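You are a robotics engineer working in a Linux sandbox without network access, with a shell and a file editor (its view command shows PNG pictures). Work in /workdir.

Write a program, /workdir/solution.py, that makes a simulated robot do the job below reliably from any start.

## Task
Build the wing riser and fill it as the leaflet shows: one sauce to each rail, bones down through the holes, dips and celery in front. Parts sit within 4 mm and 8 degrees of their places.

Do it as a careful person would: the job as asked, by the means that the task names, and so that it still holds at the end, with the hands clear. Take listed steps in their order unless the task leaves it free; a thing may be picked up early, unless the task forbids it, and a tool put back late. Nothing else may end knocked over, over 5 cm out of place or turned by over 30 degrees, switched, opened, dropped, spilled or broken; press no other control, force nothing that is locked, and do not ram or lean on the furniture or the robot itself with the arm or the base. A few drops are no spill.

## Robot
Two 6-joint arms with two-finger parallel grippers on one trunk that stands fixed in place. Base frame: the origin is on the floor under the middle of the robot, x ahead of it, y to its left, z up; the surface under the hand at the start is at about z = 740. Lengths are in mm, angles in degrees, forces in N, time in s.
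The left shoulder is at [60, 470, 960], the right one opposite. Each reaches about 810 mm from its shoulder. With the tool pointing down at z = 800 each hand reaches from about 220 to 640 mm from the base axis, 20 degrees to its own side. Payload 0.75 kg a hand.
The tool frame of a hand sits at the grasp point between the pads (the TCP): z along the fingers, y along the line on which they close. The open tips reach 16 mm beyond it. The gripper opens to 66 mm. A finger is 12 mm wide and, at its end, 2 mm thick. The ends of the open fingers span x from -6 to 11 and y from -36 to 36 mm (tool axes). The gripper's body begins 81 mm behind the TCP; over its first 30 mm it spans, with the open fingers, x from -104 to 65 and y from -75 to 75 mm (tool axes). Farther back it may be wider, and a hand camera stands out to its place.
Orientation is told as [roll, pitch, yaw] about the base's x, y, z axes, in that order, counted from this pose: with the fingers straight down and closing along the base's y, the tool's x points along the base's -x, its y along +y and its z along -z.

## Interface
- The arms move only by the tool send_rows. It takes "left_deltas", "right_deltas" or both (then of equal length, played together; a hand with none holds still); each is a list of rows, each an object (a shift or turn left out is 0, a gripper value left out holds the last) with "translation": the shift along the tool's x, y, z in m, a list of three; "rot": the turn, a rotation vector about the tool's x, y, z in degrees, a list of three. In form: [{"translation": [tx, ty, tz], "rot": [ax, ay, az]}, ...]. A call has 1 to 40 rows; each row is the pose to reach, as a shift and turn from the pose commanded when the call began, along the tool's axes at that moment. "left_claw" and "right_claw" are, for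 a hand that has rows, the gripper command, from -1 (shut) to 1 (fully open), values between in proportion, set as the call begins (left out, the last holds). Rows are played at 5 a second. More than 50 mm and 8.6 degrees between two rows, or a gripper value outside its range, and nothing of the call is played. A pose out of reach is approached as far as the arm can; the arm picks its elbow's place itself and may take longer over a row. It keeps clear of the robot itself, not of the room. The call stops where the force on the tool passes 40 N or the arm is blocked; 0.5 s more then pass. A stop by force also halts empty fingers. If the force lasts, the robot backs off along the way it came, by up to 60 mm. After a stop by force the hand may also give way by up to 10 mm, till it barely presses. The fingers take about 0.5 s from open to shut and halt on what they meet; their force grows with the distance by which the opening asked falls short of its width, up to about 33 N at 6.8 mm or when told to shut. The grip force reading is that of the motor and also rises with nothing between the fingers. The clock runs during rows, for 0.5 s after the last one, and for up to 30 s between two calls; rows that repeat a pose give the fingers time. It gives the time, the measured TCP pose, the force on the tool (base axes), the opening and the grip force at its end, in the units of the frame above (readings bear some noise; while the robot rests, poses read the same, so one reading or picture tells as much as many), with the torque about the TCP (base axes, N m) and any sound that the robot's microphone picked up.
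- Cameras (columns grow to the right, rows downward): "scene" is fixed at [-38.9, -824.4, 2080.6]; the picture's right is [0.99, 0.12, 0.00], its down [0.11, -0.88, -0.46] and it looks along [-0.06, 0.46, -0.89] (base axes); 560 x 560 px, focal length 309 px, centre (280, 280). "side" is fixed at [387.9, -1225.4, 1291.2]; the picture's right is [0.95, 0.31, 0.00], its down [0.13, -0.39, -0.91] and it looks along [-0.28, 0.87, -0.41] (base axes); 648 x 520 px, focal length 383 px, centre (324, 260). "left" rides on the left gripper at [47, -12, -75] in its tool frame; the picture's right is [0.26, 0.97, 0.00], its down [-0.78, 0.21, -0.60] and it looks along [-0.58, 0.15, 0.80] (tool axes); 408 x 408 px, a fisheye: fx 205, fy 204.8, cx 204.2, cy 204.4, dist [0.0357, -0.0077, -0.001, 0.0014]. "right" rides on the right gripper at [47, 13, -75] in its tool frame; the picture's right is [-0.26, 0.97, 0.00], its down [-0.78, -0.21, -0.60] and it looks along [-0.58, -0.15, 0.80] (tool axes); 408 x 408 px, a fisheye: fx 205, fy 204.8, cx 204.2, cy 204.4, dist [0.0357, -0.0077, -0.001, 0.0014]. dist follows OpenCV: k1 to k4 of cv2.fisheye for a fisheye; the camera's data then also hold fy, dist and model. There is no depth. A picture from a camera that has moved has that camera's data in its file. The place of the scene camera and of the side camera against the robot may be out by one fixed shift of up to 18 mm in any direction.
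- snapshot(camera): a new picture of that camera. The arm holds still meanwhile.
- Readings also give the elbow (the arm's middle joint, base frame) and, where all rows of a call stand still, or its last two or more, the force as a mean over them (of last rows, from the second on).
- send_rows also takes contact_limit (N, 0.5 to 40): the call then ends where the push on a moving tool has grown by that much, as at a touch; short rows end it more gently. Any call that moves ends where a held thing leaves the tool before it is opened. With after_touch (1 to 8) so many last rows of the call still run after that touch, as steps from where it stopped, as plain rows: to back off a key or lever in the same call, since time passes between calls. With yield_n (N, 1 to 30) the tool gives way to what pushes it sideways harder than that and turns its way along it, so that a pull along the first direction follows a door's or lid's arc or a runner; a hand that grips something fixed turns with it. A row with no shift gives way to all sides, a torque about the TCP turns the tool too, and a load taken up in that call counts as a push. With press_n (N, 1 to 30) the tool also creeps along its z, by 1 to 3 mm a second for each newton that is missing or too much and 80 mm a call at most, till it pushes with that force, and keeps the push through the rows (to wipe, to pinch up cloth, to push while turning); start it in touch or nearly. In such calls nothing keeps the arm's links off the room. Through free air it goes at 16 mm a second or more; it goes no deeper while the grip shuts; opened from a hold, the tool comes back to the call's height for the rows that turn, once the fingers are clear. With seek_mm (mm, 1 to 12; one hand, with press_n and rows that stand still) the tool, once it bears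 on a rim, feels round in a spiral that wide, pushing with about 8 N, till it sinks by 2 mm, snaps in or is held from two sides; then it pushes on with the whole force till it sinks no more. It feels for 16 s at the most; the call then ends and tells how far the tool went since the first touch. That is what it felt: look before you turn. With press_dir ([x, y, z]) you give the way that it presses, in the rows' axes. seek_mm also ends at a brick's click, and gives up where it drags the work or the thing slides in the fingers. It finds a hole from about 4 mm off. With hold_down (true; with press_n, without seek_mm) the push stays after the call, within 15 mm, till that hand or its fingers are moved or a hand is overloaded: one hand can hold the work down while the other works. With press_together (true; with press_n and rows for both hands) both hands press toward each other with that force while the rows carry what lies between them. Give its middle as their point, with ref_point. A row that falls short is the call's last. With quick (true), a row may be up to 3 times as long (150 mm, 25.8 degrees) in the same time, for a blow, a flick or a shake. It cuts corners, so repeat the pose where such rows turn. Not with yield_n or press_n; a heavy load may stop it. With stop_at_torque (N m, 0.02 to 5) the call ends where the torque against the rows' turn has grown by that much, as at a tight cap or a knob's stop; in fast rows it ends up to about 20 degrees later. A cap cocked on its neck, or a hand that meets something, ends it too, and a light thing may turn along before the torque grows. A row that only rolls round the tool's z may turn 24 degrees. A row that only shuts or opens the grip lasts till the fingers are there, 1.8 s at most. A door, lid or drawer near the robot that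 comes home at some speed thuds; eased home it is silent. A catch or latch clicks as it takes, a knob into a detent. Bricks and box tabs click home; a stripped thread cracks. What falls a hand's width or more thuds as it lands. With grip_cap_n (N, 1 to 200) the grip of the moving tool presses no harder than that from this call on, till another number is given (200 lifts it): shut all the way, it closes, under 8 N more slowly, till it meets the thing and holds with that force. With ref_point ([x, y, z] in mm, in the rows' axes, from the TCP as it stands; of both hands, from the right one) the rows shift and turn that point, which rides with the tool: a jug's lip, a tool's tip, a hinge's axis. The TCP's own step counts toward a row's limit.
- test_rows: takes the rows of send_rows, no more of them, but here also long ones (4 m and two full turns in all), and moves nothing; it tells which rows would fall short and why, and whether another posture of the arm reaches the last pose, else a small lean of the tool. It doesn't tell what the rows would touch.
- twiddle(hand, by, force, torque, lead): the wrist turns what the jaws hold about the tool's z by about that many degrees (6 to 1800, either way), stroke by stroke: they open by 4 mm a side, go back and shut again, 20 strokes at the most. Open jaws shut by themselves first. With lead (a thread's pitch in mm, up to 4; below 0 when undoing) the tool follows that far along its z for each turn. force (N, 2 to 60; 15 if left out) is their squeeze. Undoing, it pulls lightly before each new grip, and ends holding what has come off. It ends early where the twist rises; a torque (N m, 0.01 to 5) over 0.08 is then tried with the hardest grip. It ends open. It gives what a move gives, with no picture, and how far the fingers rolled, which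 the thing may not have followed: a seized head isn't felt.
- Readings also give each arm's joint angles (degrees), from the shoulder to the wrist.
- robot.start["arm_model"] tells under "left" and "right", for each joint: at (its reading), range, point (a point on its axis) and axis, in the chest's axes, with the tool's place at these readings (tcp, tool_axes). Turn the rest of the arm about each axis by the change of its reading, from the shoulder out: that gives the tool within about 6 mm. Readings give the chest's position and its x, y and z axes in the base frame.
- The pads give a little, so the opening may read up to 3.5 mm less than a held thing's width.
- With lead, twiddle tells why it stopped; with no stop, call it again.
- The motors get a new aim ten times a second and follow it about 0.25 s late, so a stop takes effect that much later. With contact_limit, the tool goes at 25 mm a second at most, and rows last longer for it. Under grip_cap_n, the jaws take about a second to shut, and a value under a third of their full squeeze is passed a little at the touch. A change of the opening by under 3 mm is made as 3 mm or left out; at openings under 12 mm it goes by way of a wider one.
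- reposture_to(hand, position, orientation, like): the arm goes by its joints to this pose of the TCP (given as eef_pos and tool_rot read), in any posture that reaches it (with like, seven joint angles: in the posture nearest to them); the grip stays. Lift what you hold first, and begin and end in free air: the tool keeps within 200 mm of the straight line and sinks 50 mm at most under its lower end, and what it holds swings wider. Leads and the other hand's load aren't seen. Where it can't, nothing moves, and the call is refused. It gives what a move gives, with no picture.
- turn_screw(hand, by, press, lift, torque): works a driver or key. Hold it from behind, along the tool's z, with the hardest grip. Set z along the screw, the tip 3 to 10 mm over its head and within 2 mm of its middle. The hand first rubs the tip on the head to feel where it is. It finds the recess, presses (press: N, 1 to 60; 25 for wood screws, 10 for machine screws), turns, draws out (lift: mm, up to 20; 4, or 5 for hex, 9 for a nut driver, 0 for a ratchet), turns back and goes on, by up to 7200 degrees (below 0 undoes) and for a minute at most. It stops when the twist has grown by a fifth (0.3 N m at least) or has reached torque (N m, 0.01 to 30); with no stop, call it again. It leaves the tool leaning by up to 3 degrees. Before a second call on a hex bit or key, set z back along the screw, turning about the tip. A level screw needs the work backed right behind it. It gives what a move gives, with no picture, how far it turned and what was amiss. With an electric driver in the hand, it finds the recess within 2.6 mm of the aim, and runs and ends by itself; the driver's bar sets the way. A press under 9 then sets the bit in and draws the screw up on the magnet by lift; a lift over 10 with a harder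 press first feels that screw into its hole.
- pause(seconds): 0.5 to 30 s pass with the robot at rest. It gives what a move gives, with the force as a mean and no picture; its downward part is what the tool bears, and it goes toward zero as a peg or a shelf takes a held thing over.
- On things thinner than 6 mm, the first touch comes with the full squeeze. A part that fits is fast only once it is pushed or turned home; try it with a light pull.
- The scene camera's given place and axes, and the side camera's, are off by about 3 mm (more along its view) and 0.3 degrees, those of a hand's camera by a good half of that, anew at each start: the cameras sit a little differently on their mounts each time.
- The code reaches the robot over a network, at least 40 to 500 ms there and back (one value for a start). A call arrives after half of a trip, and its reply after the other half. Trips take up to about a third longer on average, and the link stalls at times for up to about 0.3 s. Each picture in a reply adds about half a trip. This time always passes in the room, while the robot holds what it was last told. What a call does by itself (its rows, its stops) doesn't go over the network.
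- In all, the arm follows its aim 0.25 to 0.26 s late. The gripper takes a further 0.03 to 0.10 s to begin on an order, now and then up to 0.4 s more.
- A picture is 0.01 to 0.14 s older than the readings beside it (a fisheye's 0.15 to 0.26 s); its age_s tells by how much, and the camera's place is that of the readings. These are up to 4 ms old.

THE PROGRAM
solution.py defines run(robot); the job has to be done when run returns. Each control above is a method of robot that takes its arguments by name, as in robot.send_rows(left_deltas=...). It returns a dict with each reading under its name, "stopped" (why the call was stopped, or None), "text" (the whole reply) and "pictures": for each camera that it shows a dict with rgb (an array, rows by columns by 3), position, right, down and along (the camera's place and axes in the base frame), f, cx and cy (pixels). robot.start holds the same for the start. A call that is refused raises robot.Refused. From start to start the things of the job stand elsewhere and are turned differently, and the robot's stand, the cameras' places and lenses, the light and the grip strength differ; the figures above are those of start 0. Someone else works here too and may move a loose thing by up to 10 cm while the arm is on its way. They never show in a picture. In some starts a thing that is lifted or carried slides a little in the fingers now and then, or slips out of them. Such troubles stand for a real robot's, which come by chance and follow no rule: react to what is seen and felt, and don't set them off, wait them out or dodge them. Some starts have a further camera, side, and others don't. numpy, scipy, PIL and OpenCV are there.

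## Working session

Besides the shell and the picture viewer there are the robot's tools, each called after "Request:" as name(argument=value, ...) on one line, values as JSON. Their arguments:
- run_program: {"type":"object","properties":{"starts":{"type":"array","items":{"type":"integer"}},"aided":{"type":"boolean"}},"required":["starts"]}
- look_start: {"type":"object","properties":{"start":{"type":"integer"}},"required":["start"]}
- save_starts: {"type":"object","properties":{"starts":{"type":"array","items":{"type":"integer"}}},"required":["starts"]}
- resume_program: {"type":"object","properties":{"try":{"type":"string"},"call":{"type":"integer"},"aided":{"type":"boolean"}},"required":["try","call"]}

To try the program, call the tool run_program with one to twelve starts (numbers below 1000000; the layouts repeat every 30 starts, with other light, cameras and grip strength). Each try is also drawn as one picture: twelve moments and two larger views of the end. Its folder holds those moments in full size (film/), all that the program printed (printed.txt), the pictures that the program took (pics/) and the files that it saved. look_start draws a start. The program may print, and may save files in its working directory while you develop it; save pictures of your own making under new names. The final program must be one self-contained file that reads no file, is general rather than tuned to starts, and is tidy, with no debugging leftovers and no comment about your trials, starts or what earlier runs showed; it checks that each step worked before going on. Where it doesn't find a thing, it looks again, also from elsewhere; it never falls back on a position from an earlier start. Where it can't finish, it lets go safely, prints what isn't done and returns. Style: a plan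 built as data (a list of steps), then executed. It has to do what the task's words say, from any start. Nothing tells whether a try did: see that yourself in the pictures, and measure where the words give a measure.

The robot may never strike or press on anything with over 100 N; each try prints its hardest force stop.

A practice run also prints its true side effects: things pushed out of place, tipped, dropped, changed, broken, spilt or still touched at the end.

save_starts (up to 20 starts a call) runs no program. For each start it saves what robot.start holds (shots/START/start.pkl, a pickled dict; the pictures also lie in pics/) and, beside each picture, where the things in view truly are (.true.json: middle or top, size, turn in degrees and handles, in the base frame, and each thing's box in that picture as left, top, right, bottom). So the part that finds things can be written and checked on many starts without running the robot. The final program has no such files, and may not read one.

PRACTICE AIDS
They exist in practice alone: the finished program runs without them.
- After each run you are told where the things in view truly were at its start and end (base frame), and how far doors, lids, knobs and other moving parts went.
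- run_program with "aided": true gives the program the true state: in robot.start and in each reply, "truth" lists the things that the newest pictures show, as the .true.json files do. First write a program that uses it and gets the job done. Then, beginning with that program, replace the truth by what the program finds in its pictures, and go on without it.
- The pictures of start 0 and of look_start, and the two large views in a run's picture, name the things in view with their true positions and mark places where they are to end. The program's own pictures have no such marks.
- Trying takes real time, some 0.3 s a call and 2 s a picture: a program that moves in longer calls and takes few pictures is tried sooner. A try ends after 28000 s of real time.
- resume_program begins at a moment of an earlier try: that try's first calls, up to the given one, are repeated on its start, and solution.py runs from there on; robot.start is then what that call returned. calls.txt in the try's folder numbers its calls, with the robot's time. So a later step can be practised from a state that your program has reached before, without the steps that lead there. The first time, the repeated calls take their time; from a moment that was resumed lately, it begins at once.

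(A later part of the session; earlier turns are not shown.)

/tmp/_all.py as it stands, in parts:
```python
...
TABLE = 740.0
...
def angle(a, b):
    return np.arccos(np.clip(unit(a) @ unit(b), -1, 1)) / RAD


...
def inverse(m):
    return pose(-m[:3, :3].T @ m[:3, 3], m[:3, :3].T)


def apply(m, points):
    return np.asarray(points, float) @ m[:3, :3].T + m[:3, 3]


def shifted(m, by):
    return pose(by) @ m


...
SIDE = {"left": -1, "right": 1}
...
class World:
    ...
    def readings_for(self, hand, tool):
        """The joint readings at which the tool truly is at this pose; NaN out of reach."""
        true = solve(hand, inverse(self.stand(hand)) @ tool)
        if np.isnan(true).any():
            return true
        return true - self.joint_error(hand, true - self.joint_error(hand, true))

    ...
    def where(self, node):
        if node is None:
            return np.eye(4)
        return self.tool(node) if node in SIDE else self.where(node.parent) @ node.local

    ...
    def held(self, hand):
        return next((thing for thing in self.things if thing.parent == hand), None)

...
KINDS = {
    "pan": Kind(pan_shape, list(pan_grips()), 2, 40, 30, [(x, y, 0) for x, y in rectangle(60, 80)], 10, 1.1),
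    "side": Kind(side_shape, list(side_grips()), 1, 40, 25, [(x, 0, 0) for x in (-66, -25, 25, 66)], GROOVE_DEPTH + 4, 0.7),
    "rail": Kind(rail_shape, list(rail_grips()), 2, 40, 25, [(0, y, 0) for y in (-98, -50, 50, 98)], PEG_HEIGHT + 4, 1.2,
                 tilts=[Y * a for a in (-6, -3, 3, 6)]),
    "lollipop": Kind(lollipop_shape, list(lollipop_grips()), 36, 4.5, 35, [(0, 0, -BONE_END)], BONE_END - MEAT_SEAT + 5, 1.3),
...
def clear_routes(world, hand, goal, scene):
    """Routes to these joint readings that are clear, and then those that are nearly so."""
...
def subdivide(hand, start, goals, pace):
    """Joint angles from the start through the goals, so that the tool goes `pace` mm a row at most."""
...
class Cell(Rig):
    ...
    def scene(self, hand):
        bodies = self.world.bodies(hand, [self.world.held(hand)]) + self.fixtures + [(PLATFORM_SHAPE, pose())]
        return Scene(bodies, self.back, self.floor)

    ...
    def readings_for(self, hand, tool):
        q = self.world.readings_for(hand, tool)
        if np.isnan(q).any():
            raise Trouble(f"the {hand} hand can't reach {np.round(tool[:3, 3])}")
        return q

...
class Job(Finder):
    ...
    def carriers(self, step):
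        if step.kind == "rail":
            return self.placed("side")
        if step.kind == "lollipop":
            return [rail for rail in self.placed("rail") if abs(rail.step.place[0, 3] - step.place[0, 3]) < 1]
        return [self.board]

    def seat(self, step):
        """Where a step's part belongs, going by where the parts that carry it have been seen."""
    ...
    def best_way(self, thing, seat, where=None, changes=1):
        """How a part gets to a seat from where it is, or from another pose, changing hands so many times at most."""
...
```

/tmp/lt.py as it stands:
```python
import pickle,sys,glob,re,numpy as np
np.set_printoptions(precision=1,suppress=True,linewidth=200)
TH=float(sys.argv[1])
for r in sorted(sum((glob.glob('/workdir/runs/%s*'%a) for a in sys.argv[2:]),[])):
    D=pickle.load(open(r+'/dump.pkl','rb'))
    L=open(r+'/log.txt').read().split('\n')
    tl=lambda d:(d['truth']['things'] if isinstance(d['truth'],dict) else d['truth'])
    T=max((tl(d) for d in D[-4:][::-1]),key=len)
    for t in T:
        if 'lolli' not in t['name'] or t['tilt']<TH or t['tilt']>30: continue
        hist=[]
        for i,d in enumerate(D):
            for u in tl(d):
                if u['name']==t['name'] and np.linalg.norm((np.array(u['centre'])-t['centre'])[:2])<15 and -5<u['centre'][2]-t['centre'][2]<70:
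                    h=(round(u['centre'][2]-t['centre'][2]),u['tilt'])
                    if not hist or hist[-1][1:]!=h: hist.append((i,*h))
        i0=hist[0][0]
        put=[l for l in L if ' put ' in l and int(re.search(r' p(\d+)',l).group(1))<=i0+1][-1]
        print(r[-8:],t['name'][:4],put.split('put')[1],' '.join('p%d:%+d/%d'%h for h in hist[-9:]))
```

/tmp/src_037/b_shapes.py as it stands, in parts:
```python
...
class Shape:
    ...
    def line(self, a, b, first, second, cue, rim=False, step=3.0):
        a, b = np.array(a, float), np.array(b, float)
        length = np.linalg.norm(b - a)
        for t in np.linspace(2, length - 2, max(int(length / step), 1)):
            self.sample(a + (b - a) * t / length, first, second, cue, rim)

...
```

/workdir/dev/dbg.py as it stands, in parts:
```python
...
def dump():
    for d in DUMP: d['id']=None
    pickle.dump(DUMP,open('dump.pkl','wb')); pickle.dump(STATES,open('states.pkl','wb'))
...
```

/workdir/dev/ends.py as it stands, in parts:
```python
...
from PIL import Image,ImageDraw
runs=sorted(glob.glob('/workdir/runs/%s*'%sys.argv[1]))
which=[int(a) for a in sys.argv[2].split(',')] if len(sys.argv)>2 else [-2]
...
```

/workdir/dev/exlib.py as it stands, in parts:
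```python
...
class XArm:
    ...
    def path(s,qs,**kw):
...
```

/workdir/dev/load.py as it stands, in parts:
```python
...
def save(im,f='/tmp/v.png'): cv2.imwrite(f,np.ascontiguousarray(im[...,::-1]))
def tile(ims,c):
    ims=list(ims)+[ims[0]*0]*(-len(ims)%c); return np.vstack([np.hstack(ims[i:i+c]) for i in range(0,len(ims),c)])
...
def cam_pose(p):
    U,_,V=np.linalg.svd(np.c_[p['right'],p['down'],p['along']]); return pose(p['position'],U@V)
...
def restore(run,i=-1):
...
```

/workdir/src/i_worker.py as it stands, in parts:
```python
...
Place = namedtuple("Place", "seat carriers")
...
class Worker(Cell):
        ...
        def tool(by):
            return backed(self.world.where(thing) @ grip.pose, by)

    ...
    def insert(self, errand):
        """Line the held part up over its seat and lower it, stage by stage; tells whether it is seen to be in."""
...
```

View /workdir/runs/039_start306/film.png

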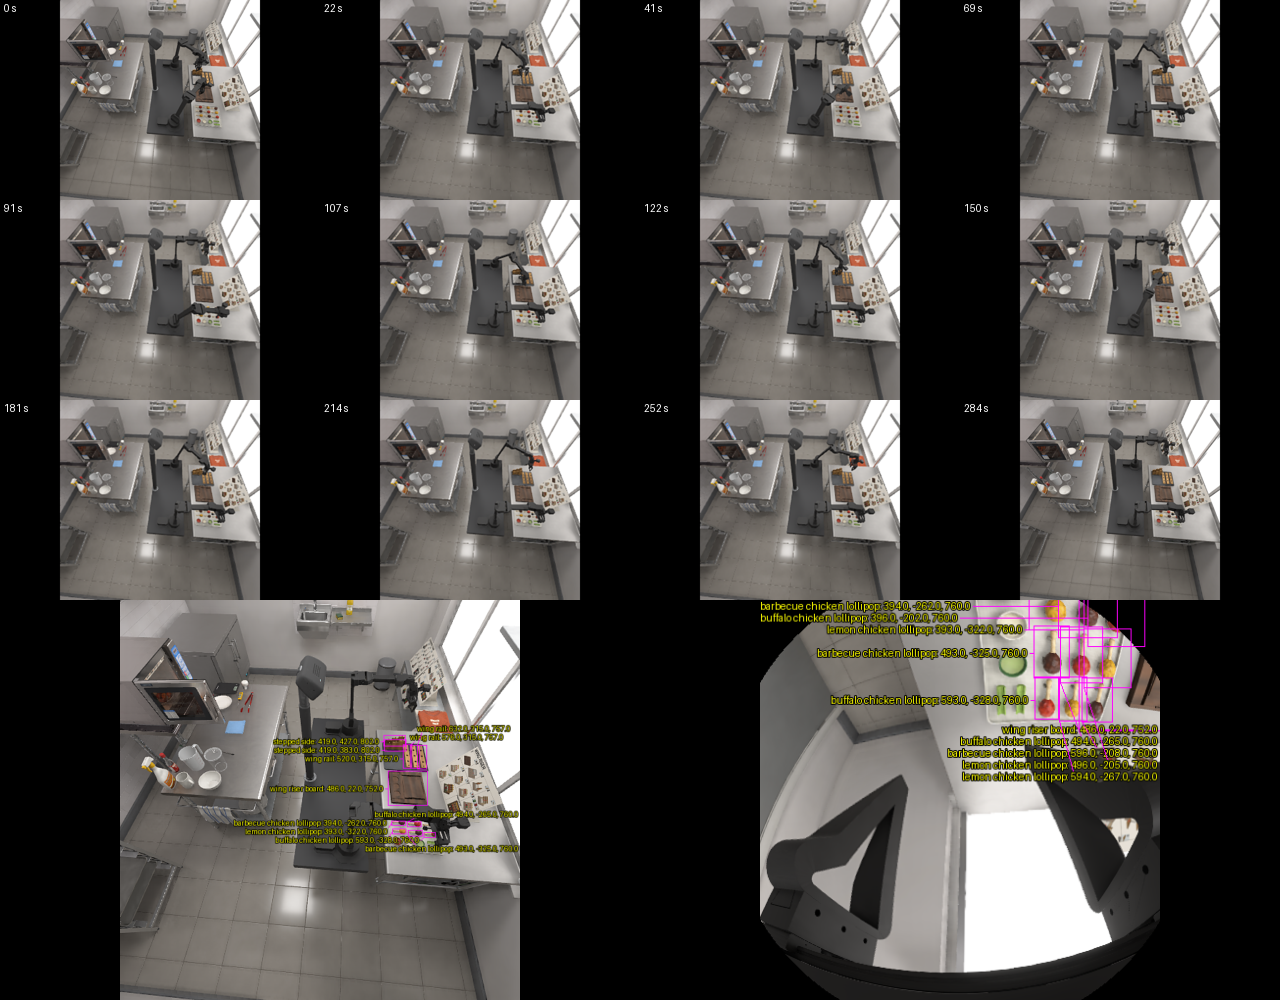

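```bash
cd /workdir; sed -n 78,86p runs/039_start306/calls.txt | cut -c1-300; sed -n 178,256p src/f_planner.py; cat dev/load.py
```

```text
78 105.8 s send_rows
79 105.9 s test_rows
80 107.3 s send_rows
81 107.4 s snapshot
82 107.9 s test_rows
83 111.5 s send_rows
84 112.3 s reposture_to
85 112.4 s test_rows
86 114.0 s send_rows
    pairs = 0.5 * pressure(facing, -0.7, 0.2) + 2 * pressure(apart, 55, 0)
    hopes = own[0][:, None, None] + own[1] + pairs
    best = np.inf, 0, None, None
    for batch in np.array_split(np.argsort(hopes.ravel())[:min(np.isfinite(hopes).sum(), 40000)], 200):
        batch = np.array(np.unravel_index(batch, hopes.shape))
        for g, k, h in batch.T[~bodies_meet(np.linalg.inv(giving[batch[0]]) @ taking[batch[1], batch[2]])]:
            if hopes[g, k, h] > best[0] - 0.4:
                return best
            cost = pairs[g, k, h] + source.cost(g)
            cost += target.cost(h) if cost < best[0] else np.inf
            if cost < best[0]:
                cost += mutual_crowding(giving[g], source.grips[g].opening, taking[k, h], target.grips[h].opening)
            if cost < best[0]:
                extra, where = meeting(world, thing, {source.hand: giving[g], target.hand: taking[k, h]}, scene)
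                if cost + max(extra, 0) < best[0]:
                    best = cost + max(extra, 0), g, target.grips[h]._replace(pose=taking[k, h]), where
    return best


# ---------------------------------------------------------------- routes

# What a degree of tilt counts as, in lacking clearance: a cup would spill, the pan may swing in the fingers.
CARRIED_LEVEL = {"cup": np.inf, "pan": 0.04}


def route_clearance(world, hand, route, scene):
    """By how much a route through these joint readings lacks the clearance that it should have."""
    load, points = world.held(hand), hand_points(world.widths[hand])
    if load:
        points = np.vstack([points, apply(load.local, load.shape.cloud)])
    line = [route[0]]
    for q in route[1:]:
        line += list(np.linspace(line[-1], q, int(np.abs(q - line[-1]) @ LEVERS / 30) + 2)[1:])
    tools = [world.tool(hand, q) for q in line]
    lack = 0.0
    if load and load.kind in CARRIED_LEVEL:
        tilts = [angle((tool @ load.local)[:3, 2], Z) for tool in tools]
        if max(tilts) > max(tilts[0], tilts[-1]) + 10:
            lack = CARRIED_LEVEL[load.kind] * max(tilts)

    def room(k):
        return scene.clearance(np.vstack([apply(tools[k], points), apply(world.forearm(hand, line[k]), FOREARM_SHAPE.cloud)]), 20)

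    wanted = np.minimum.reduce([np.full(len(line), 20.0)] + [
        room(k) - 2 + 0.12 * np.array([np.linalg.norm(tool[:3, 3] - tools[k][:3, 3]) for tool in tools]) for k in (0, -1)])
    for k in range(1, len(line) - 1):
        if lack > 12:
            break
        lack = max(lack, wanted[k] - room(k))
    return lack


def joint_routes(start, goal):
    up = np.array([0, -1.0, 0, 0, 0, 0])
    yield [start, goal]
    for a, b in [(4, 4), (0, 8), (8, 0), (8, 8), (14, 14), (4, 22), (22, 4), (22, 22), (32, 32)]:
        yield [start, start + a * up, goal + b * up, goal]
    for a in (0, 8, 20):
        yield [start, start + a * up, np.r_[goal[:3], start[3:]] + a * up, goal + a * up, goal]
        yield [start, start + a * up, np.r_[start[:3], goal[3:]] + a * up, goal + a * up, goal]
        yield [start, start + a * up, *[np.r_[q[0], REST[1:3], q[3:]] for q in (start, goal)], goal + a * up, goal]
    for aside in np.random.default_rng(0).standard_normal((60, 2, 6)) * [12, 10, 12, 8, 8, 8] + [-6, -14, 6, 0, 0, 0]:
        yield [start, *np.clip([start, goal] + aside, COMMAND_LOW + 5, COMMAND_HIGH - 5), goal]


def level_routes(world, hand, start, goal):
    """Routes along which the tool turns about the vertical, either way round, and otherwise as little as it can."""
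    first, last = [backed(world.tool(hand, q), HAND) for q in (start, goal)]
    yaw = wrap(bearing(last[:3, 1]) - bearing(first[:3, 1]))
    for turn, rise, inward in itertools.product((yaw, yaw - 360 * np.sign(yaw)), (15, 40, 70, 110, 150), (0, 70, 140)):
        end = turned(last, -Z * turn, last[:3, 3])
        middle = [shifted(blend(first, end, share), Z * rise - X * inward * np.sin(share * np.pi)) for share in np.linspace(0, 1, 13)]
        wrists = [turned(wrist, Z * turn * k / 12, wrist[:3, 3]) for k, wrist in enumerate(middle)]
        route = np.array([start] + [world.readings_for(hand, backed(wrist, -HAND)) for wrist in wrists] + [goal])
        if np.all((route[1:] > COMMAND_LOW) & (route[1:] < COMMAND_HIGH)) and np.abs(np.diff(route, axis=0)).max() < 45:
            yield list(route)


def clear_routes(world, hand, goal, scene):
import glob,os,pickle,sys
_src=''.join(open(f).read() for f in sorted(glob.glob('/workdir/src/[a-z]_*.py')))
open('/tmp/_all.py','w').write(_src)
exec(compile(_src,'/tmp/_all.py','exec'))
np.set_printoptions(precision=2,suppress=True,linewidth=170)
def save(im,f='/tmp/v.png'): cv2.imwrite(f,np.ascontiguousarray(im[...,::-1]))
def tile(ims,c):
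    ims=list(ims)+[ims[0]*0]*(-len(ims)%c); return np.vstack([np.hstack(ims[i:i+c]) for i in range(0,len(ims),c)])
def read_tool(r,h): return pose(r[h+'_eef_pos'],Rotation.from_euler('xyz',r[h+'_tool_rot'],degrees=True).as_matrix()@FINGERS_DOWN)
def read_q(r,h): return solve(h,read_tool(r,h))
def cam_pose(p):
    U,_,V=np.linalg.svd(np.c_[p['right'],p['down'],p['along']]); return pose(p['position'],U@V)
def things(r):
    t=r['truth']; return t['things'] if isinstance(t,dict) else t
def overlay(pic,bodies,s=2,color=(0,255,0),im=None):
    if im is None:
        im=cv2.resize(pic.rgb,None,fx=s,fy=s,interpolation=cv2.INTER_CUBIC)
        c,_=cv2.findContours(cv2.resize(pic.clear,None,fx=s,fy=s).astype(np.uint8),cv2.RETR_LIST,cv2.CHAIN_APPROX_NONE); cv2.drawContours(im,c,-1,(0,120,255),1)
    for i,(sh,M) in enumerate(bodies):
        o=Outline(pic,sh,M,bodies[:i]+bodies[i+1:],np.eye(6)*.01)
        if o.count>=6:
            for u in o.pixels: cv2.circle(im,tuple(np.round(((u+.5)*s-.5)*16).astype(int).tolist()),10 if s>1.5 else 4,color,-1,cv2.LINE_AA,4)
    return im
def new_world(st):
    return World({h:inverse(read_tool(st,h))@cam_pose(st['pictures'][h]) for h in SIDE},{h:read_q(st,h) for h in SIDE})
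def greys(st): return {h:grey_point(st['pictures'][h]['rgb']) for h in SIDE}

def make_shape(k,c): return board_shape() if k=='board' else KINDS[k].shape(*([c] if c else []))
def restore(run,i=-1):
    S=pickle.load(open(sorted(glob.glob(f'/workdir/runs/{run}/states.pkl'))[-1],'rb'))[i]
    W=World(S['mounts'],S['joints']); W.errors=S['errors']; W.widths=S['widths']
    for k,c,p,l,st in S['things']: t=W.add(k,make_shape(k,c),c); t.local=l; t.step=Step(*st) if st else None
    for t,(k,c,p,l,st) in zip(W.things,S['things']): t.parent=W.things[p] if isinstance(p,int) else p
    for t,e in zip(W.things,S.get('extra',[])): t.views,t.grip,t.origin=e; t.grip=Grip(*t.grip[:4]) if isinstance(t.grip,tuple) else None
    W.covariance=S['cov']
    for t,st in zip(W.things,S.get('states',[])): t.states=st
    job=Job.__new__(Job); job.world=W; job.back=S['back']; job.floor=TABLE; job.fixtures=list(zip([s for k in FIXTURES for s,_ in FIXTURES[k]],S.get('fixtures',[]))); job.board=[t for t in W.things if t.kind=='board'][0]; job.missing=[]; job.trays={}; job.front=S.get('front',300); job.todo=[Step(*s) for s in S['todo']]
    for k,c,st,h,o in S.get('missing',[]): t=Thing(k,make_shape(k,c),st,c); t.hunches=h; t.origin=o; job.missing.append(t)
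    for t,m in zip(W.things,S.get('misses',[])): t.misses=m
    for t,m in zip(W.things,S.get('found',[])): t.found=m
    return job

def _add(W,k,sh,c=None): t=W.create(k,sh,c); W.things.append(t); return t
World.add=_add
```

```bash
cd /workdir/dev; cat > /tmp/r1.py <<'EOF'
import sys; sys.path.insert(0,'/workdir/dev')
from load import *
j=restore('039_start306',3); W=j.world; t=W.held('left'); print(W.where(t)[:3,3],W.joints['left'])
j2=restore('039_start306',4); W2=j2.world; t2=W2.held('left'); print('at stop',W2.where(t2)[:3,3],angle(W2.where(t2)[:3,2],Z),W2.joints['left'],W2.tool('left')[:3,3])
place=Place(functools.partial(j.seat,j.todo[0]),j.carriers(j.todo[0]))
way=j.best_way(t,place.seat()); goal=j.readings_for('left',shifted(place.seat()@way.turn,Z*24)@inverse(t.local))
print(goal)
for route in itertools.islice(clear_routes(W,'left',goal,j.scene('left')),2):
    print('route')
    for q in route: P=W.tool('left',q)@t.local; print(q,P[:3,3],angle(P[:3,2],Z).round(1))
D=pickle.load(open('/workdir/runs/039_start306/dump.pkl','rb'))
for i in range(19,28):
    T=D[i]['truth']; T=T['things'] if isinstance(T,dict) else T
    print(i,D[i]['call'],[(x['centre'],x['tilt']) for x in T if 'pan' in x['name']])
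EOF
python3 /tmp/r1.py; ls /workdir/runs/039_start306/film
```

```text
[412.82 263.11 768.96] [ 36.58  47.81  72.97 -24.15  80.26 -47.1 ]
at stop [353.78 138.37 787.45] 2.756100793017839 [38.14 46.7  70.61  3.62 91.9   4.78] [389.9  190.07 810.01]
[ 41.7   49.46  64.93  24.46  50.97 115.7 ]
route
[ 36.57  46.21  72.86 -24.04  81.83 -47.79] [412.82 263.11 783.96] 3.9
[ 37.01  46.3   72.27 -17.81  86.74 -35.24] [387.03 237.57 785.18] 3.6
[ 37.45  46.4   71.67 -10.88  90.17 -22.18] [367.86 206.55 786.4 ] 3.2
[37.88 46.51 71.04 -3.54 91.93 -8.7 ] [356.45 172.01 787.63] 2.9
[38.32 46.63 70.4   3.8  91.95  5.  ] [353.4  136.11 788.86] 2.6
[38.75 46.76 69.74 10.74 90.26 18.7 ] [358.71 101.1  790.1 ] 2.3
[39.18 46.91 69.07 16.91 87.03 32.22] [371.77  69.12 791.35] 1.9
[39.6  47.07 68.37 22.   82.52 45.54] [391.48  42.06 792.61] 1.6
[40.03 47.24 67.65 25.79 77.04 58.74] [416.27  21.44 793.87] 1.3
[40.45 47.43 66.91 28.1  70.91 72.06] [444.23   8.31 795.14] 1.0
[40.86 47.63 66.15 28.71 64.52 85.86] [473.27   3.18 796.41] 0.6
[ 41.28  47.84  65.36  27.39  58.25 100.56] [501.26   5.98 797.69] 0.3
[ 41.69  48.06  64.54  23.85  52.59 116.66] [526.17  16.1  798.98] 0.0
[ 41.7   49.46  64.93  24.46  50.97 115.7 ] [526.17  16.1  783.98] 0.0
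route
[ 36.57  46.21  72.86 -24.04  81.83 -47.79] [412.82 263.11 783.96] 3.9
[ 38.25  43.7   77.39 -17.35  84.63 -33.48] [368.91 237.57 785.18] 3.6
[ 39.92  41.53  81.19  -9.76  85.89 -19.3 ] [332.86 206.55 786.4 ] 3.2
[41.49 39.81 84.12 -1.82 85.61 -5.41] [306.95 172.01 787.63] 2.9
[42.83 38.58 86.08  5.96 83.93  8.08] [292.78 136.11 788.86] 2.6
[43.87 37.87 87.   13.15 81.07 21.12] [291.09 101.1  790.1 ] 2.3
[44.52 37.72 86.88 19.38 77.34 33.77] [301.77  69.12 791.35] 1.9
[44.77 38.11 85.7  24.41 73.01 46.21] [323.87  42.06 792.61] 1.6
[44.63 39.06 83.46 28.02 68.37 58.73] [355.65  21.44 793.87] 1.3
[44.16 40.56 80.19 29.98 63.69 71.67] [394.73   8.31 795.14] 1.0
[43.45 42.58 75.91 30.06 59.26 85.41] [438.27   3.18 796.41] 0.6
[ 42.59  45.09  70.67  28.06  55.41 100.33] [483.14   5.98 797.69] 0.3
[ 41.69  48.06  64.54  23.85  52.59 116.66] [526.17  16.1  798.98] 0.0
[ 41.7   49.46  64.93  24.46  50.97 115.7 ] [526.17  16.1  783.98] 0.0
19 74 [([415.0, 268.0, 752.0], 0)]
20 76 [([415.0, 268.0, 752.0], 0)]
21 81 [([410.0, 271.0, 779.0], 0)]
22 92 [([24.0, 954.0, 8.0], 180)]
23 95 [([24.0, 954.0, 8.0], 180)]
24 98 [([24.0, 954.0, 8.0], 180)]
25 101 [([24.0, 954.0, 8.0], 180)]
26 106 [([24.0, 954.0, 8.0], 180)]
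27 109 [([24.0, 954.0, 8.0], 180)]
00_0s.png
01_22s.png
02_41s.png
03_69s.png
04_91s.png
05_107s.png
06_122s.png
07_150s.png
08_181s.png
09_214s.png
10_252s.png
11_284s.png
```

```bash
cd /workdir; cat dev/top.py; ls shots | tr '\n' ' '; grep -n -B1 -A12 "^FIXTURES" src/*.py; grep -n "PLATFORM" src/b_shapes.py; sed -n 135,178p src/f_planner.py
```

```text
# top.py RUN z idx:cx:cy ... rectified top views, 1 px = 0.6 mm, grid 20 mm
from dv import *
D=getrun(sys.argv[1]); ims=[]
for a in sys.argv[2:]:
    i,cx,cy,z=map(float,a.split(':')); d=D[int(i)]; p=pic_of(d); l=np.arange(-190,190,.5)
    g=np.dstack([cx-l[:,None]+0*l,cy-l+0*l[:,None],np.full((len(l),)*2,z)])
    im=lookup(p.rgb,p.project(apply(inverse(d['camera']),g))).copy(); im=(255*(im/255.)**.7).astype(np.uint8)
    for k in range(-180,181,20):
        u=int((k+190)*2); cv2.putText(im,'%d'%(cx-k),(0,u+4),0,.35,(0,255,255),1); cv2.putText(im,'%d'%(cy-k),(u-12,10),0,.33,(0,255,255),1)
        for m in range(-180,181,20): cv2.circle(im,(u,int((m+190)*2)),1,(255,0,255),-1)
    ims.append(im); print(d['camera'][:3,3])
save(tile(ims,2))
src/b_shapes.py-285-# The trays and the rests on them, from the counter under the middle rail and under the middle piece of meat.
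src/b_shapes.py:286:FIXTURES = {
src/b_shapes.py-287-    "rail": [(tray_shape(bearers=True), pose((-74, 0, 0)))],
src/b_shapes.py-288-    "lollipop": [(tray_shape(bearers=False), pose((-21, -52, 0)))]
src/b_shapes.py-289-    + [(rests_shape(), pose((x, y, TRAY - TABLE))) for x in (-100, 0, 100) for y in (-60, 0, 60)],
src/b_shapes.py-290-}
src/b_shapes.py-291-
src/b_shapes.py-292-
283:FOREARM_SHAPE, PLATFORM_SHAPE = forearm_shape(), platform_shape()


# ---------------------------------------------------------------- passing a part from hand to hand

def meeting(world, thing, tools, scene):
    """The cost and the part's pose at which both hands, given in the part's frame, meet most easily."""
    left, right = tools["left"], tools["right"]
    across, middle = unit(right[:3, 2] - left[:3, 2]), (left[:3, 3] + right[:3, 3]) / 2
    level = frame(across, [0.3, 0.5, 0.8])[:3, [0, 2, 1]].T * [[1], [1], [-1]]
    turns = [rot(Z * yaw) @ rot(Y * pitch) @ level for yaw in (0, -20, 20) for pitch in range(0, 360, 15)]
    poses = np.array([pose(place - turn @ middle, turn) for place in MEETING_PLACES for turn in turns])
    costs = sum(np.maximum(strain(world, hand, poses @ tool), strain(world, hand, poses @ backed(tool)))
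                + 0.2 * (poses @ tool)[:, 2, 2] for hand, tool in tools.items()) + (poses[:, 2, 3] - TABLE) / 1000
    costs += np.maximum(OVER_COUNTER - poses[:, 0] @ np.r_[thing.shape.middle, 1], 0) / 120
    for k in np.argsort(costs)[:20]:
        points = [apply(poses[k] @ t, hand_points(OPEN)) for tool in tools.values() for t in (tool, backed(tool))]
        if np.isfinite(costs[k]) and scene.clearance(np.vstack(points + [apply(poses[k], thing.shape.cloud)]), 25) >= 25:
            return costs[k], poses[k]
    return np.inf, None


def mutual_crowding(first, first_open, second, second_open):
    """The cost of two hands coming to and leaving their grips on the same part."""
    between = inverse(first) @ second
    points = np.vstack([apply(backed(between, by), hand_points(second_open)) for by in (0, 15, 30)]
                       + [apply(pose(Z * by) @ between, hand_points(second_open)) for by in (15, 30)])
    return float(pressure(hand_shape(round(first_open)).distance(points).min(), 14, 5))


def bodies_meet(between):
    """A quick look at which of these poses of one hand, in the other's frame, bring their bodies too near."""
    points = BODY_OUTLINE @ between[:, :3, :3].transpose(0, 2, 1) + between[:, None, :3, 3]
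    return np.any([((points > np.array(low) - 4) & (points < np.array(high) + 4)).all(2).any(1) for low, high in HAND_BOXES], 0)


def choose_handover(world, thing, source, target, scene):
    """The cost, the index of the giver's grip, the taker's grip, and where the part changes hands."""
    turns = symmetries(thing.kind)[::3 if KINDS[thing.kind].turns > 2 else 1]
    giving, taking = (np.array([grip.pose for grip in site.grips]) for site in (source, target))
    taking = turns[:, None] @ taking
    facing = np.einsum("gi,khi->gkh", giving[:, :3, 2], taking[..., :3, 2])
    apart = np.linalg.norm(giving[:, None, None, :3, 3] - taking[..., :3, 3], axis=-1)
    own = [site.totals() + [grip.cost / 2 for grip in site.grips] for site in (source, target)]
    pairs = 0.5 * pressure(facing, -0.7, 0.2) + 2 * pressure(apart, 55, 0)
```

```bash
cd /workdir/dev; cat > /tmp/r2.py <<'EOF'
import sys,json; sys.path.insert(0,'/workdir/dev')
from load import *
ims=[]
for n in (6,11,12,15,1,0):
    st=pickle.load(open('/workdir/shots/%d/start.pkl'%n,'rb')); p=st['pictures']['scene']
    xs=np.arange(900,150,-2.5); ys=np.arange(750,-600,-2.5)
    g=np.dstack([xs[:,None]+0*ys,ys+0*xs[:,None],np.full((len(xs),len(ys)),740.)])
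    c=apply(inverse(cam_pose(p)),g); u=(c[...,:2]/c[...,2:]*p['f']+[p['cx'],p['cy']]).astype(np.float32)
    im=cv2.remap(np.ascontiguousarray(p['rgb']),u[...,0],u[...,1],cv2.INTER_CUBIC)
    for x in range(200,900,100): r=int((900-x)/2.5); cv2.line(im,(0,r),(14,r),(255,0,255),1);cv2.line(im,(270,r),(280,r),(255,0,255),1); cv2.putText(im,str(x),(16,r+4),0,.35,(0,255,255),1)
    cv2.putText(im,str(n),(500,14),0,.5,(255,255,0),1); ims.append(im)
save(tile(ims,2))
EOF
python3 /tmp/r2.py; grep -n -A10 "def platform_shape" ../src/b_shapes.py; grep -n -A14 "def tray_shape" ../src/b_shapes.py; grep -n "front\|self.back\|self.floor" ../src/j_finder.py
```

```text
274:def platform_shape():
275-    """What the arms stand on."""
276-    s = Shape()
277-    s.solid((-240, -600, 770), (172, 600, 835))
278-    for y in (-470, 470):
279-        s.solid((-10, y - 70, 835), (130, y + 70, 990), DRUM)
280-    return s.done()
281-
282-
283-FOREARM_SHAPE, PLATFORM_SHAPE = forearm_shape(), platform_shape()
284-
197:def tray_shape(bearers):
198-    s = Shape()
199-    s.solid((-165, -140, 0), (165, 140, TRAY - TABLE))
200-    for k in (-1, 1):
201-        s.solid((k * 160, -140, 0), (k * 165, 140, 12))
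202-        s.solid((-165, k * 135, 0), (165, k * 140, 12))
203-        if bearers:
204-            s.solid((-4, k * 64, 0), (152, k * 72, 12))
205-    return s.done()
206-
207-
208-def rests_shape():
209-    """What a lollipop lies on, in a frame on the tray under its meat, with the bone along -x."""
210-    s = Shape()
211-    s.solid((-53, -8, 0), (-47, 8, 9))
98:        self.floor = TABLE + TALLEST
102:            self.floor = TABLE
```

View /tmp/v.png

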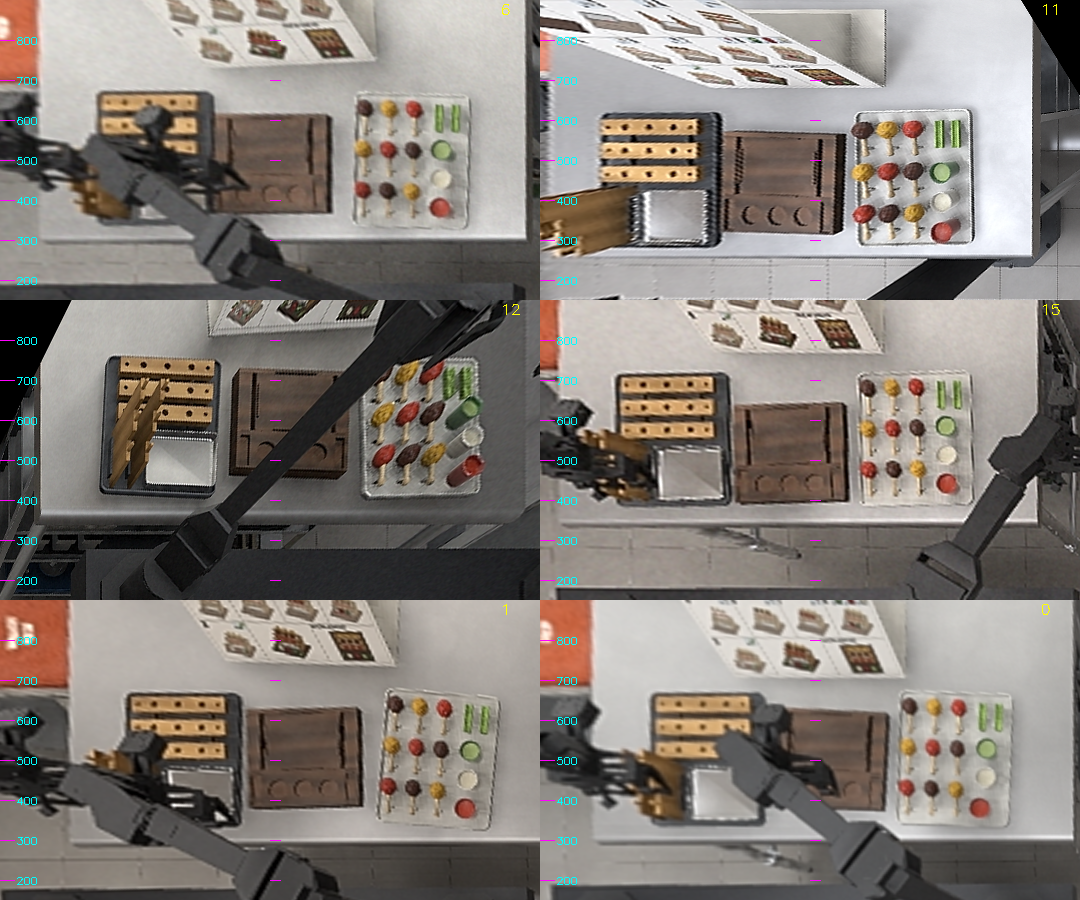

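```bash
cd /workdir/dev; cat > /tmp/r3.py <<'EOF'
import sys,time; sys.path.insert(0,'/workdir/dev')
import load
from load import *
import collections
load.make_shape=functools.lru_cache(None)(load.make_shape)
_pl=pickle.load; CACHE={}
def pl(f):
    if f.name not in CACHE: CACHE.clear(); CACHE[f.name]=_pl(f)
    return CACHE[f.name]
pickle.load=pl
rows=[]
for r in sorted(sum((glob.glob('/workdir/runs/%s*'%a) for a in sys.argv[2:]),[])):
    run=r.split('/')[-1]; S=pl(open(r+'/states.pkl','rb'))
    edge=None
    for i,s in enumerate(S):
        if s['tag']=='step' and edge is None:
            j=restore(run,i); edge=[j.world.where(t)[0,3] for t in j.world.things if t.kind=='pan'][0]-115
        if s['tag'] not in('put','over'): continue
        j=restore(run,i); W=j.world; j.front=edge
        hand=[h for h in SIDE if W.held(h)][0]; t=W.held(hand); step=j.todo[0]
        way=j.best_way(t,j.seat(step),changes=2)
        if np.isinf(way.cost): continue
        tool=(way.meeting_pose if way.taking else shifted(j.seat(step)@way.turn,Z*(KINDS[t.kind].entry+14)))@inverse(t.local)
        goal=j.readings_for(hand,tool); t0=time.time()
        route=next(clear_routes(W,hand,goal,j.scene(hand)),None); dt=time.time()-t0
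        if route is None: print('no route',run,i); continue
        qs=[W.joints[hand]]+subdivide(hand,W.joints[hand],route,28)
        c=np.array([apply(W.tool(hand,q)@t.local,t.shape.middle) for q in qs])
        rows.append((run[-3:],i,t.kind,'over' if way.taking else 'put',c[:,0]-edge,c[:,2]-TABLE,dt))
pickle.dump(rows,open(sys.argv[1],'wb'))
EOF
cat > /tmp/r4.py <<'EOF'
import pickle,sys,collections,numpy as np
rows=pickle.load(open(sys.argv[1],'rb')); g=collections.defaultdict(list)
for r in rows: g[r[2],r[3]].append(r)
for k,v in sorted(g.items()):
    x=np.concatenate([r[4] for r in v]); z=np.concatenate([r[5] for r in v])
    print(k,len(v),'rows',len(x),'<0: %d <40: %d <70: %d <100: %d'%tuple((x<a).sum() for a in(0,40,70,100)),'z mean %.0f max %.0f'%(z.mean(),z.max()),'cpu %.1f/%.1f'%(np.mean([r[6] for r in v]),max(r[6] for r in v)),'mins',sorted(int(r[4].min()) for r in v)[:8])
x=np.concatenate([r[4] for r in rows]); print(len(x),[(x<a).sum() for a in(0,40,70,100)])
EOF
time python3 /tmp/r3.py /tmp/routes0.pkl 039; python3 /tmp/r4.py /tmp/routes0.pkl; grep -h -B3 "held thing left" /workdir/runs/03[2-9]*/log.txt | grep -E "STOP|put|over|pick" | grep -B1 STOP | cut -c1-60 | grep -v "^--" | paste - - | tr -s ' ' | head -40
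```

```text
('celery', 'over') 11 rows 407 <0: 0 <40: 0 <70: 0 <100: 19 z mean 125 max 318 cpu 0.1/0.3 mins [81, 83, 84, 86, 89, 99, 125, 139]
('celery', 'put') 23 rows 979 <0: 0 <40: 20 <70: 87 <100: 195 z mean 169 max 464 cpu 0.8/1.9 mins [2, 19, 21, 23, 28, 29, 35, 38]
('cup', 'put') 34 rows 907 <0: 0 <40: 3 <70: 97 <100: 350 z mean 68 max 125 cpu 0.1/0.4 mins [37, 46, 47, 48, 57, 63, 65, 66]
('lollipop', 'over') 52 rows 1940 <0: 0 <40: 0 <70: 0 <100: 11 z mean 161 max 353 cpu 0.1/0.4 mins [90, 95, 99, 102, 104, 110, 119, 121]
('lollipop', 'put') 100 rows 2922 <0: 10 <40: 36 <70: 67 <100: 147 z mean 196 max 574 cpu 0.2/0.7 mins [-34, -18, -13, 2, 30, 36, 79, 84]
('pan', 'over') 1 rows 27 <0: 0 <40: 9 <70: 15 <100: 21 z mean 121 max 193 cpu 0.0/0.0 mins [21]
('pan', 'put') 12 rows 462 <0: 10 <40: 18 <70: 144 <100: 241 z mean 65 max 185 cpu 0.1/0.1 mins [-18, 43, 45, 46, 48, 51, 54, 56]
('rail', 'over') 1 rows 23 <0: 0 <40: 0 <70: 0 <100: 0 z mean 143 max 232 cpu 0.1/0.1 mins [180]
('rail', 'put') 33 rows 847 <0: 0 <40: 0 <70: 0 <100: 0 z mean 170 max 396 cpu 0.1/0.2 mins [153, 161, 175, 176, 191, 196, 197, 200]
('side', 'over') 8 rows 236 <0: 0 <40: 0 <70: 0 <100: 7 z mean 179 max 247 cpu 0.1/0.2 mins [90, 93, 114, 117, 118, 119, 119, 125]
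('side', 'put') 22 rows 652 <0: 0 <40: 0 <70: 0 <100: 12 z mean 169 max 337 cpu 0.1/0.2 mins [89, 89, 103, 115, 115, 116, 117, 117]
9402 [np.int64(20), np.int64(86), np.int64(410), np.int64(1003)]
 STOP 193 stopped in row 5 (left hand): the held thing left	 #6 c155 p44 t239 over cost 4.5 at [-59.2 0. 44.6]
 STOP 157 stopped in row 5 (left hand): the held thing left	 c710 p276 t1083 pick r cost 4.1 lean 41 at [-4.8 -0.8 -3.5
 STOP 725 stopped in row 5 (right hand): the held thing lef	 c289 p102 t407 pick l cost 3.6 lean 19 at [ 2.8 -50.9 15
 STOP 302 stopped in row 4 (left hand): the held thing left	 #3 c81 p22 t107 put l cost 0.1 tilt 0
 STOP 83 stopped in row 13 (left hand): the held thing left	 #32 c777 p306 t935 put r cost 0.0 tilt 0
 STOP 779 stopped in row 9 (right hand): the held thing lef	 #28 c707 p286 t887 over cost 3.5 at [-0. -3. 5.2]
 STOP 709 stopped in row 5 (right hand): the held thing lef	 c741 p298 t980 pick r cost 0.0 lean 17 at [-5.5 0. 2.4]
 STOP 758 stopped in row 5 (right hand): the held thing lef	 c249 p88 t318 pick l cost 0.0 lean 6 at [-0. -0.8 13. ] w
 STOP 261 stopped in row 4 (left hand): the held thing left	 #32 c766 p287 t950 over cost 3.7 at [0. 3. 5.2]
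 STOP 768 stopped in row 5 (right hand): the held thing lef	
real	2m10.079s
user	2m9.532s
sys	0m0.187s
```

```bash
cd /workdir; python3 /tmp/lt.py 7 039_start317 039_start315; grep -A1 released runs/039_start317/log.txt | grep -v "^--" | paste - - | tr -s ' ' | cut -c1-110; grep -B9 -A14 "STEP 12" runs/039_start304/log.txt | grep -v "DOWN\|over w" | cut -c1-150; grep -B1 -A22 "STEP 11" runs/039_start316/log.txt | grep -v "DOWN\|over w" | cut -c1-150 | head -24;  grep -B16 -A3 "lined up" runs/039_start317/log.txt | cut -c1-150
```

```text
start315 barb  r cost 0.1 tilt 0 p241:+19/1 p243:+6/1 p245:+1/1 p246:+0/1 p247:+0/3 p249:+5/1 p251:+0/5 p253:+0/6 p316:+0/7
start317 buff  r cost 0.0 tilt 0 p335:+6/1 p337:+0/1 p339:+5/1 p341:+2/2 p343:+4/3 p345:+3/2 p347:+0/1 p369:+0/14 p501:+0/13
 c432 p170 t617 released off [-1. 0.2 -0.3] rot [-1. -0.5 0.1] w52.2 F[ 7. 4. -2.]	 true 1
 c507 p198 t732 released off [-0.7 -0.2 -0.2] rot [0.2 0.4 0.1] w52.4 F[ 8. -4. -2.]	 true 0
 c584 p228 t844 released off [-0.6 0.1 -0.2] rot [0.1 0.2 0.2] w52.2 F[ 8. -4. -0.]	 true 0
 c635 p248 t911 released off [-1.4 -0.6 -0. ] rot [ 1.4 -0.8 0.1] w52.2 F[ 4. 5. -3.]	 true 3
 c665 p263 t941 released off [-0.9 -0.1 0. ] rot [-0.1 -0.2 0.2] w52.2 F[ 4. 5. -3.]	 true 0
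 c741 p295 t1061 released off [ 0.1 -0.2 0.4] rot [-0.7 -0.8 0.1] w52.4 F[ 6. -5. -1.]	 true 1
 c817 p321 t1185 released off [-0.9 -0.2 -1.1] rot [ 0.2 -1. 0. ] w49.2 F[ 6. -5. -0.]	 true 3
 c881 p351 t1268 released off [-0.1 0. 0. ] rot [ 0.4 1.1 -0.1] w52.2 F[ 3. 4. -2.]	 true 1
 c926 p371 t1327 released off [-0.1 0. -0.4] rot [-0.5 1. -0. ] w46.8 F[ 3. 5. -4.]	 true 3
 c998 p399 t1440 released off [-0. 0.5 0.1] rot [-2.1 -2.4 0.1] w52.4 F[ 4. -4. -1.]	 true 4
    seat meat, true 2
    c943 p385 t1376 released off [-0.8 -0.  -0.9] rot [ 0.3 -0.6 -0. ] w52.8 F[ 5. -6.  0.]
      true 2
    c946 p385 t1384 free off [-0.8 -0.  -0.9] rot [ 0.3 -0.6 -0. ] w52.8 F[ 5. -4. -1.]
#32 c946 p385 t1384 cpu184 STEP 12 lollipop red
  c946 p385 t1384 pick r cost 4.0 lean 30 at [-5.5  0.  -2.4] w34.6
    c958 p388 t1415 took w33.0 f5.1 local [-0.   0.2  0.   0.2 -0.  -1.3]
  #33 c961 p389 t1418 TROUBLE no hand can bring the red lollipop to its place
#34 c965 p390 t1426 cpu203 STEP 12 lollipop red
  #35 c965 p390 t1426 put r cost 0.0 tilt 0
    c998 p406 t1496 free off [ 0.4 -0.4  0.4] rot [-0.3  1.2  0.3] w46.3 F[ 1. -0. -2.]
  c998 p406 t1496 pick r cost 4.0 lean 41 at [-4.9  0.  -3.5] w34.6
    c1008 p409 t1520 took w32.8 f4.9 local [ 0.   0.3 -0.   1.6  0.  -0.2]
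  #36 c1011 p410 t1523 over cost 3.7 at [0.  3.5 4.9]
    c1025 p414 t1547 took w33.3 f4.9 local [ 0.  -0.   0.  -0.5  0.   1.7]
    c1025 p414 t1547 let go at w33.0 [489.2  67.9 937.5] F[0.7, 0.1, 3.0]
  #37 c1032 p416 t1555 put l cost 0.0 tilt 0
    c741 p282 t958 free off [-1.1  0.1  0.6] rot [ 0.3 -0.2  0.1] w52.2 F[ 4. -3. -1.]
#29 c741 p282 t958 cpu155 STEP 11 lollipop brown
  #30 c741 p282 t958 TROUBLE no hand can bring the brown lollipop to its place
    c746 p283 t966 caught up rail
  #31 c755 p286 t972 searched 1s [('brown lollipop', [4.0, 92.0, -2.0, 682.0, -124.0, 758.0])] missing []
#32 c757 p286 t977 cpu160 STEP 11 lollipop brown
  #33 c757 p286 t977 TROUBLE no hand can bring the brown lollipop to its place
  #34 c769 p290 t988 searched 2s [('brown lollipop', [4.0, 85.0, -4.0, 681.0, -124.0, 760.0])] missing []
#35 c771 p290 t993 cpu164 STEP 11 lollipop brown
  c771 p290 t993 pick r cost 5.3 lean 40 at [-4.9 -1.8 -3. ] w34.6
    c782 p293 t1014 took w33.2 f4.3 local [-0.  -0.6 -0.  -2.1 -0.  -0.5]
  #36 c785 p294 t1016 over cost 3.5 at [-1.5  2.6  5.2]
    c800 p298 t1041 took w32.8 f3.6 local [-0.   0.2  0.  -0.5  0.  -1.1]
    c800 p298 t1041 let go at w32.8 [488.7 -76.5 926.7] F[2.1, 0.8, -2.0]
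  #37 c808 p300 t1050 put l cost 0.0 tilt 0
    seat meat, true 1
    c841 p318 t1081 released off [-0.5 -0.6  0.4] rot [0.6 0.5 0.3] w52.8 F[ 5. -3. -0.]
      true 0
    c843 p318 t1086 free off [-0.5 -0.6  0.4] rot [0.6 0.5 0.3] w52.8 F[ 3. -2. -1.]
#38 c843 p318 t1086 cpu178 STEP 12 lollipop red
  c843 p318 t1086 pick r cost 0.4 lean 17 at [-5.6 -1.   1.9] w34.6
    c861 p321 t1106 took w33.2 f5.0 local [ 0.   0.   0.  -0.2 -0.  -0.4]
  #39 c864 p322 t1108 put r cost 0.1 tilt 0
    c1047 p419 t1514 over w off [ 4.4  6.2 37.5] rot [-2.3  0.  -0.1] w44.2 F[-1. -3.  0.]
    c1050 p421 t1518 over w off [ 1.3  3.6 27.5] rot [-1.6  0.4  0.1] w44.2 F[ -7. -10.   1.]
    c1053 p423 t1521 over w off [ 3.5  4.5 32.3] rot [-1.9 -0.1 -0.2] w44.2 F[-1. -2. -0.]
    c1056 p425 t1524 over w off [ 2.5  4.  31.3] rot [-1.6  0.3  0. ] w44.2 F[-5. -8.  1.]
    c1059 p427 t1528 over w off [ 3.3  4.  31.3] rot [-1.6  0.3 -0.1] w44.2 F[ -7. -11.   1.]
    c1062 p429 t1531 over w off [ 4.2  5.2 36.6] rot [-1.9 -0.  -0.3] w44.2 F[-10. -13.   4.]
    c1065 p431 t1535 over w off [-0.4  2.  20.9] rot [-1.2  0.   0.1] w44.2 F[-5. -8.  1.]
    c1068 p433 t1538 DOWN w off [ 8.4 11.7 47.2] rot [-4.   0.5  0.1] w44.2 F[-7. -9.  0.]
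    c1075 p437 t1545 over w off [ 3.6  3.9 36.2] rot [-1.5  0.2 -0.2] w44.2 F[ -8. -12.   3.]
    c1078 p439 t1548 over w off [ 1.7  3.6 26.1] rot [-1.8  0.  -0. ] w44.2 F[ -6. -10.   1.]
    c1081 p441 t1552 over w off [ 3.   7.1 36. ] rot [-2.2 -0.2 -0.3] w44.2 F[-1. -2.  1.]
    c1084 p443 t1556 over w off [-0.8  0.5 17.8] rot [-0.9  0.5  0.2] w44.2 F[-5. -9.  0.]
    c1087 p445 t1559 over w off [ 1.9  1.2 26.6] rot [-1.2 -0.  -0.1] w44.2 F[-4. -6.  0.]
    c1090 p447 t1562 over w off [ 1.2  1.8 26.4] rot [-1.1  0.1 -0.3] w44.2 F[-1. -3.  0.]
    c1093 p449 t1566 over w off [ 4.   3.9 33.4] rot [-1.7 -0.  -0.1] w44.2 F[ 1. -0.  0.]
    c1096 p451 t1569 over w off [ 2.3  3.1 28.5] rot [-1.4  0.2  0.1] w44.2 F[ -7. -10.   1.]
  #40 c1096 p451 t1569 TROUBLE the pale cup can't be lined up
#41 c1104 p453 t1585 cpu193 STEP 15 cup pale
  #42 c1104 p453 t1585 put r cost 0.2 tilt 0
    c1115 p457 t1609 over w off [-4.5 -3.   3.7] rot [ 0.1 -1.2  0.8] w44.2 F[ 1. -0.  1.]
```

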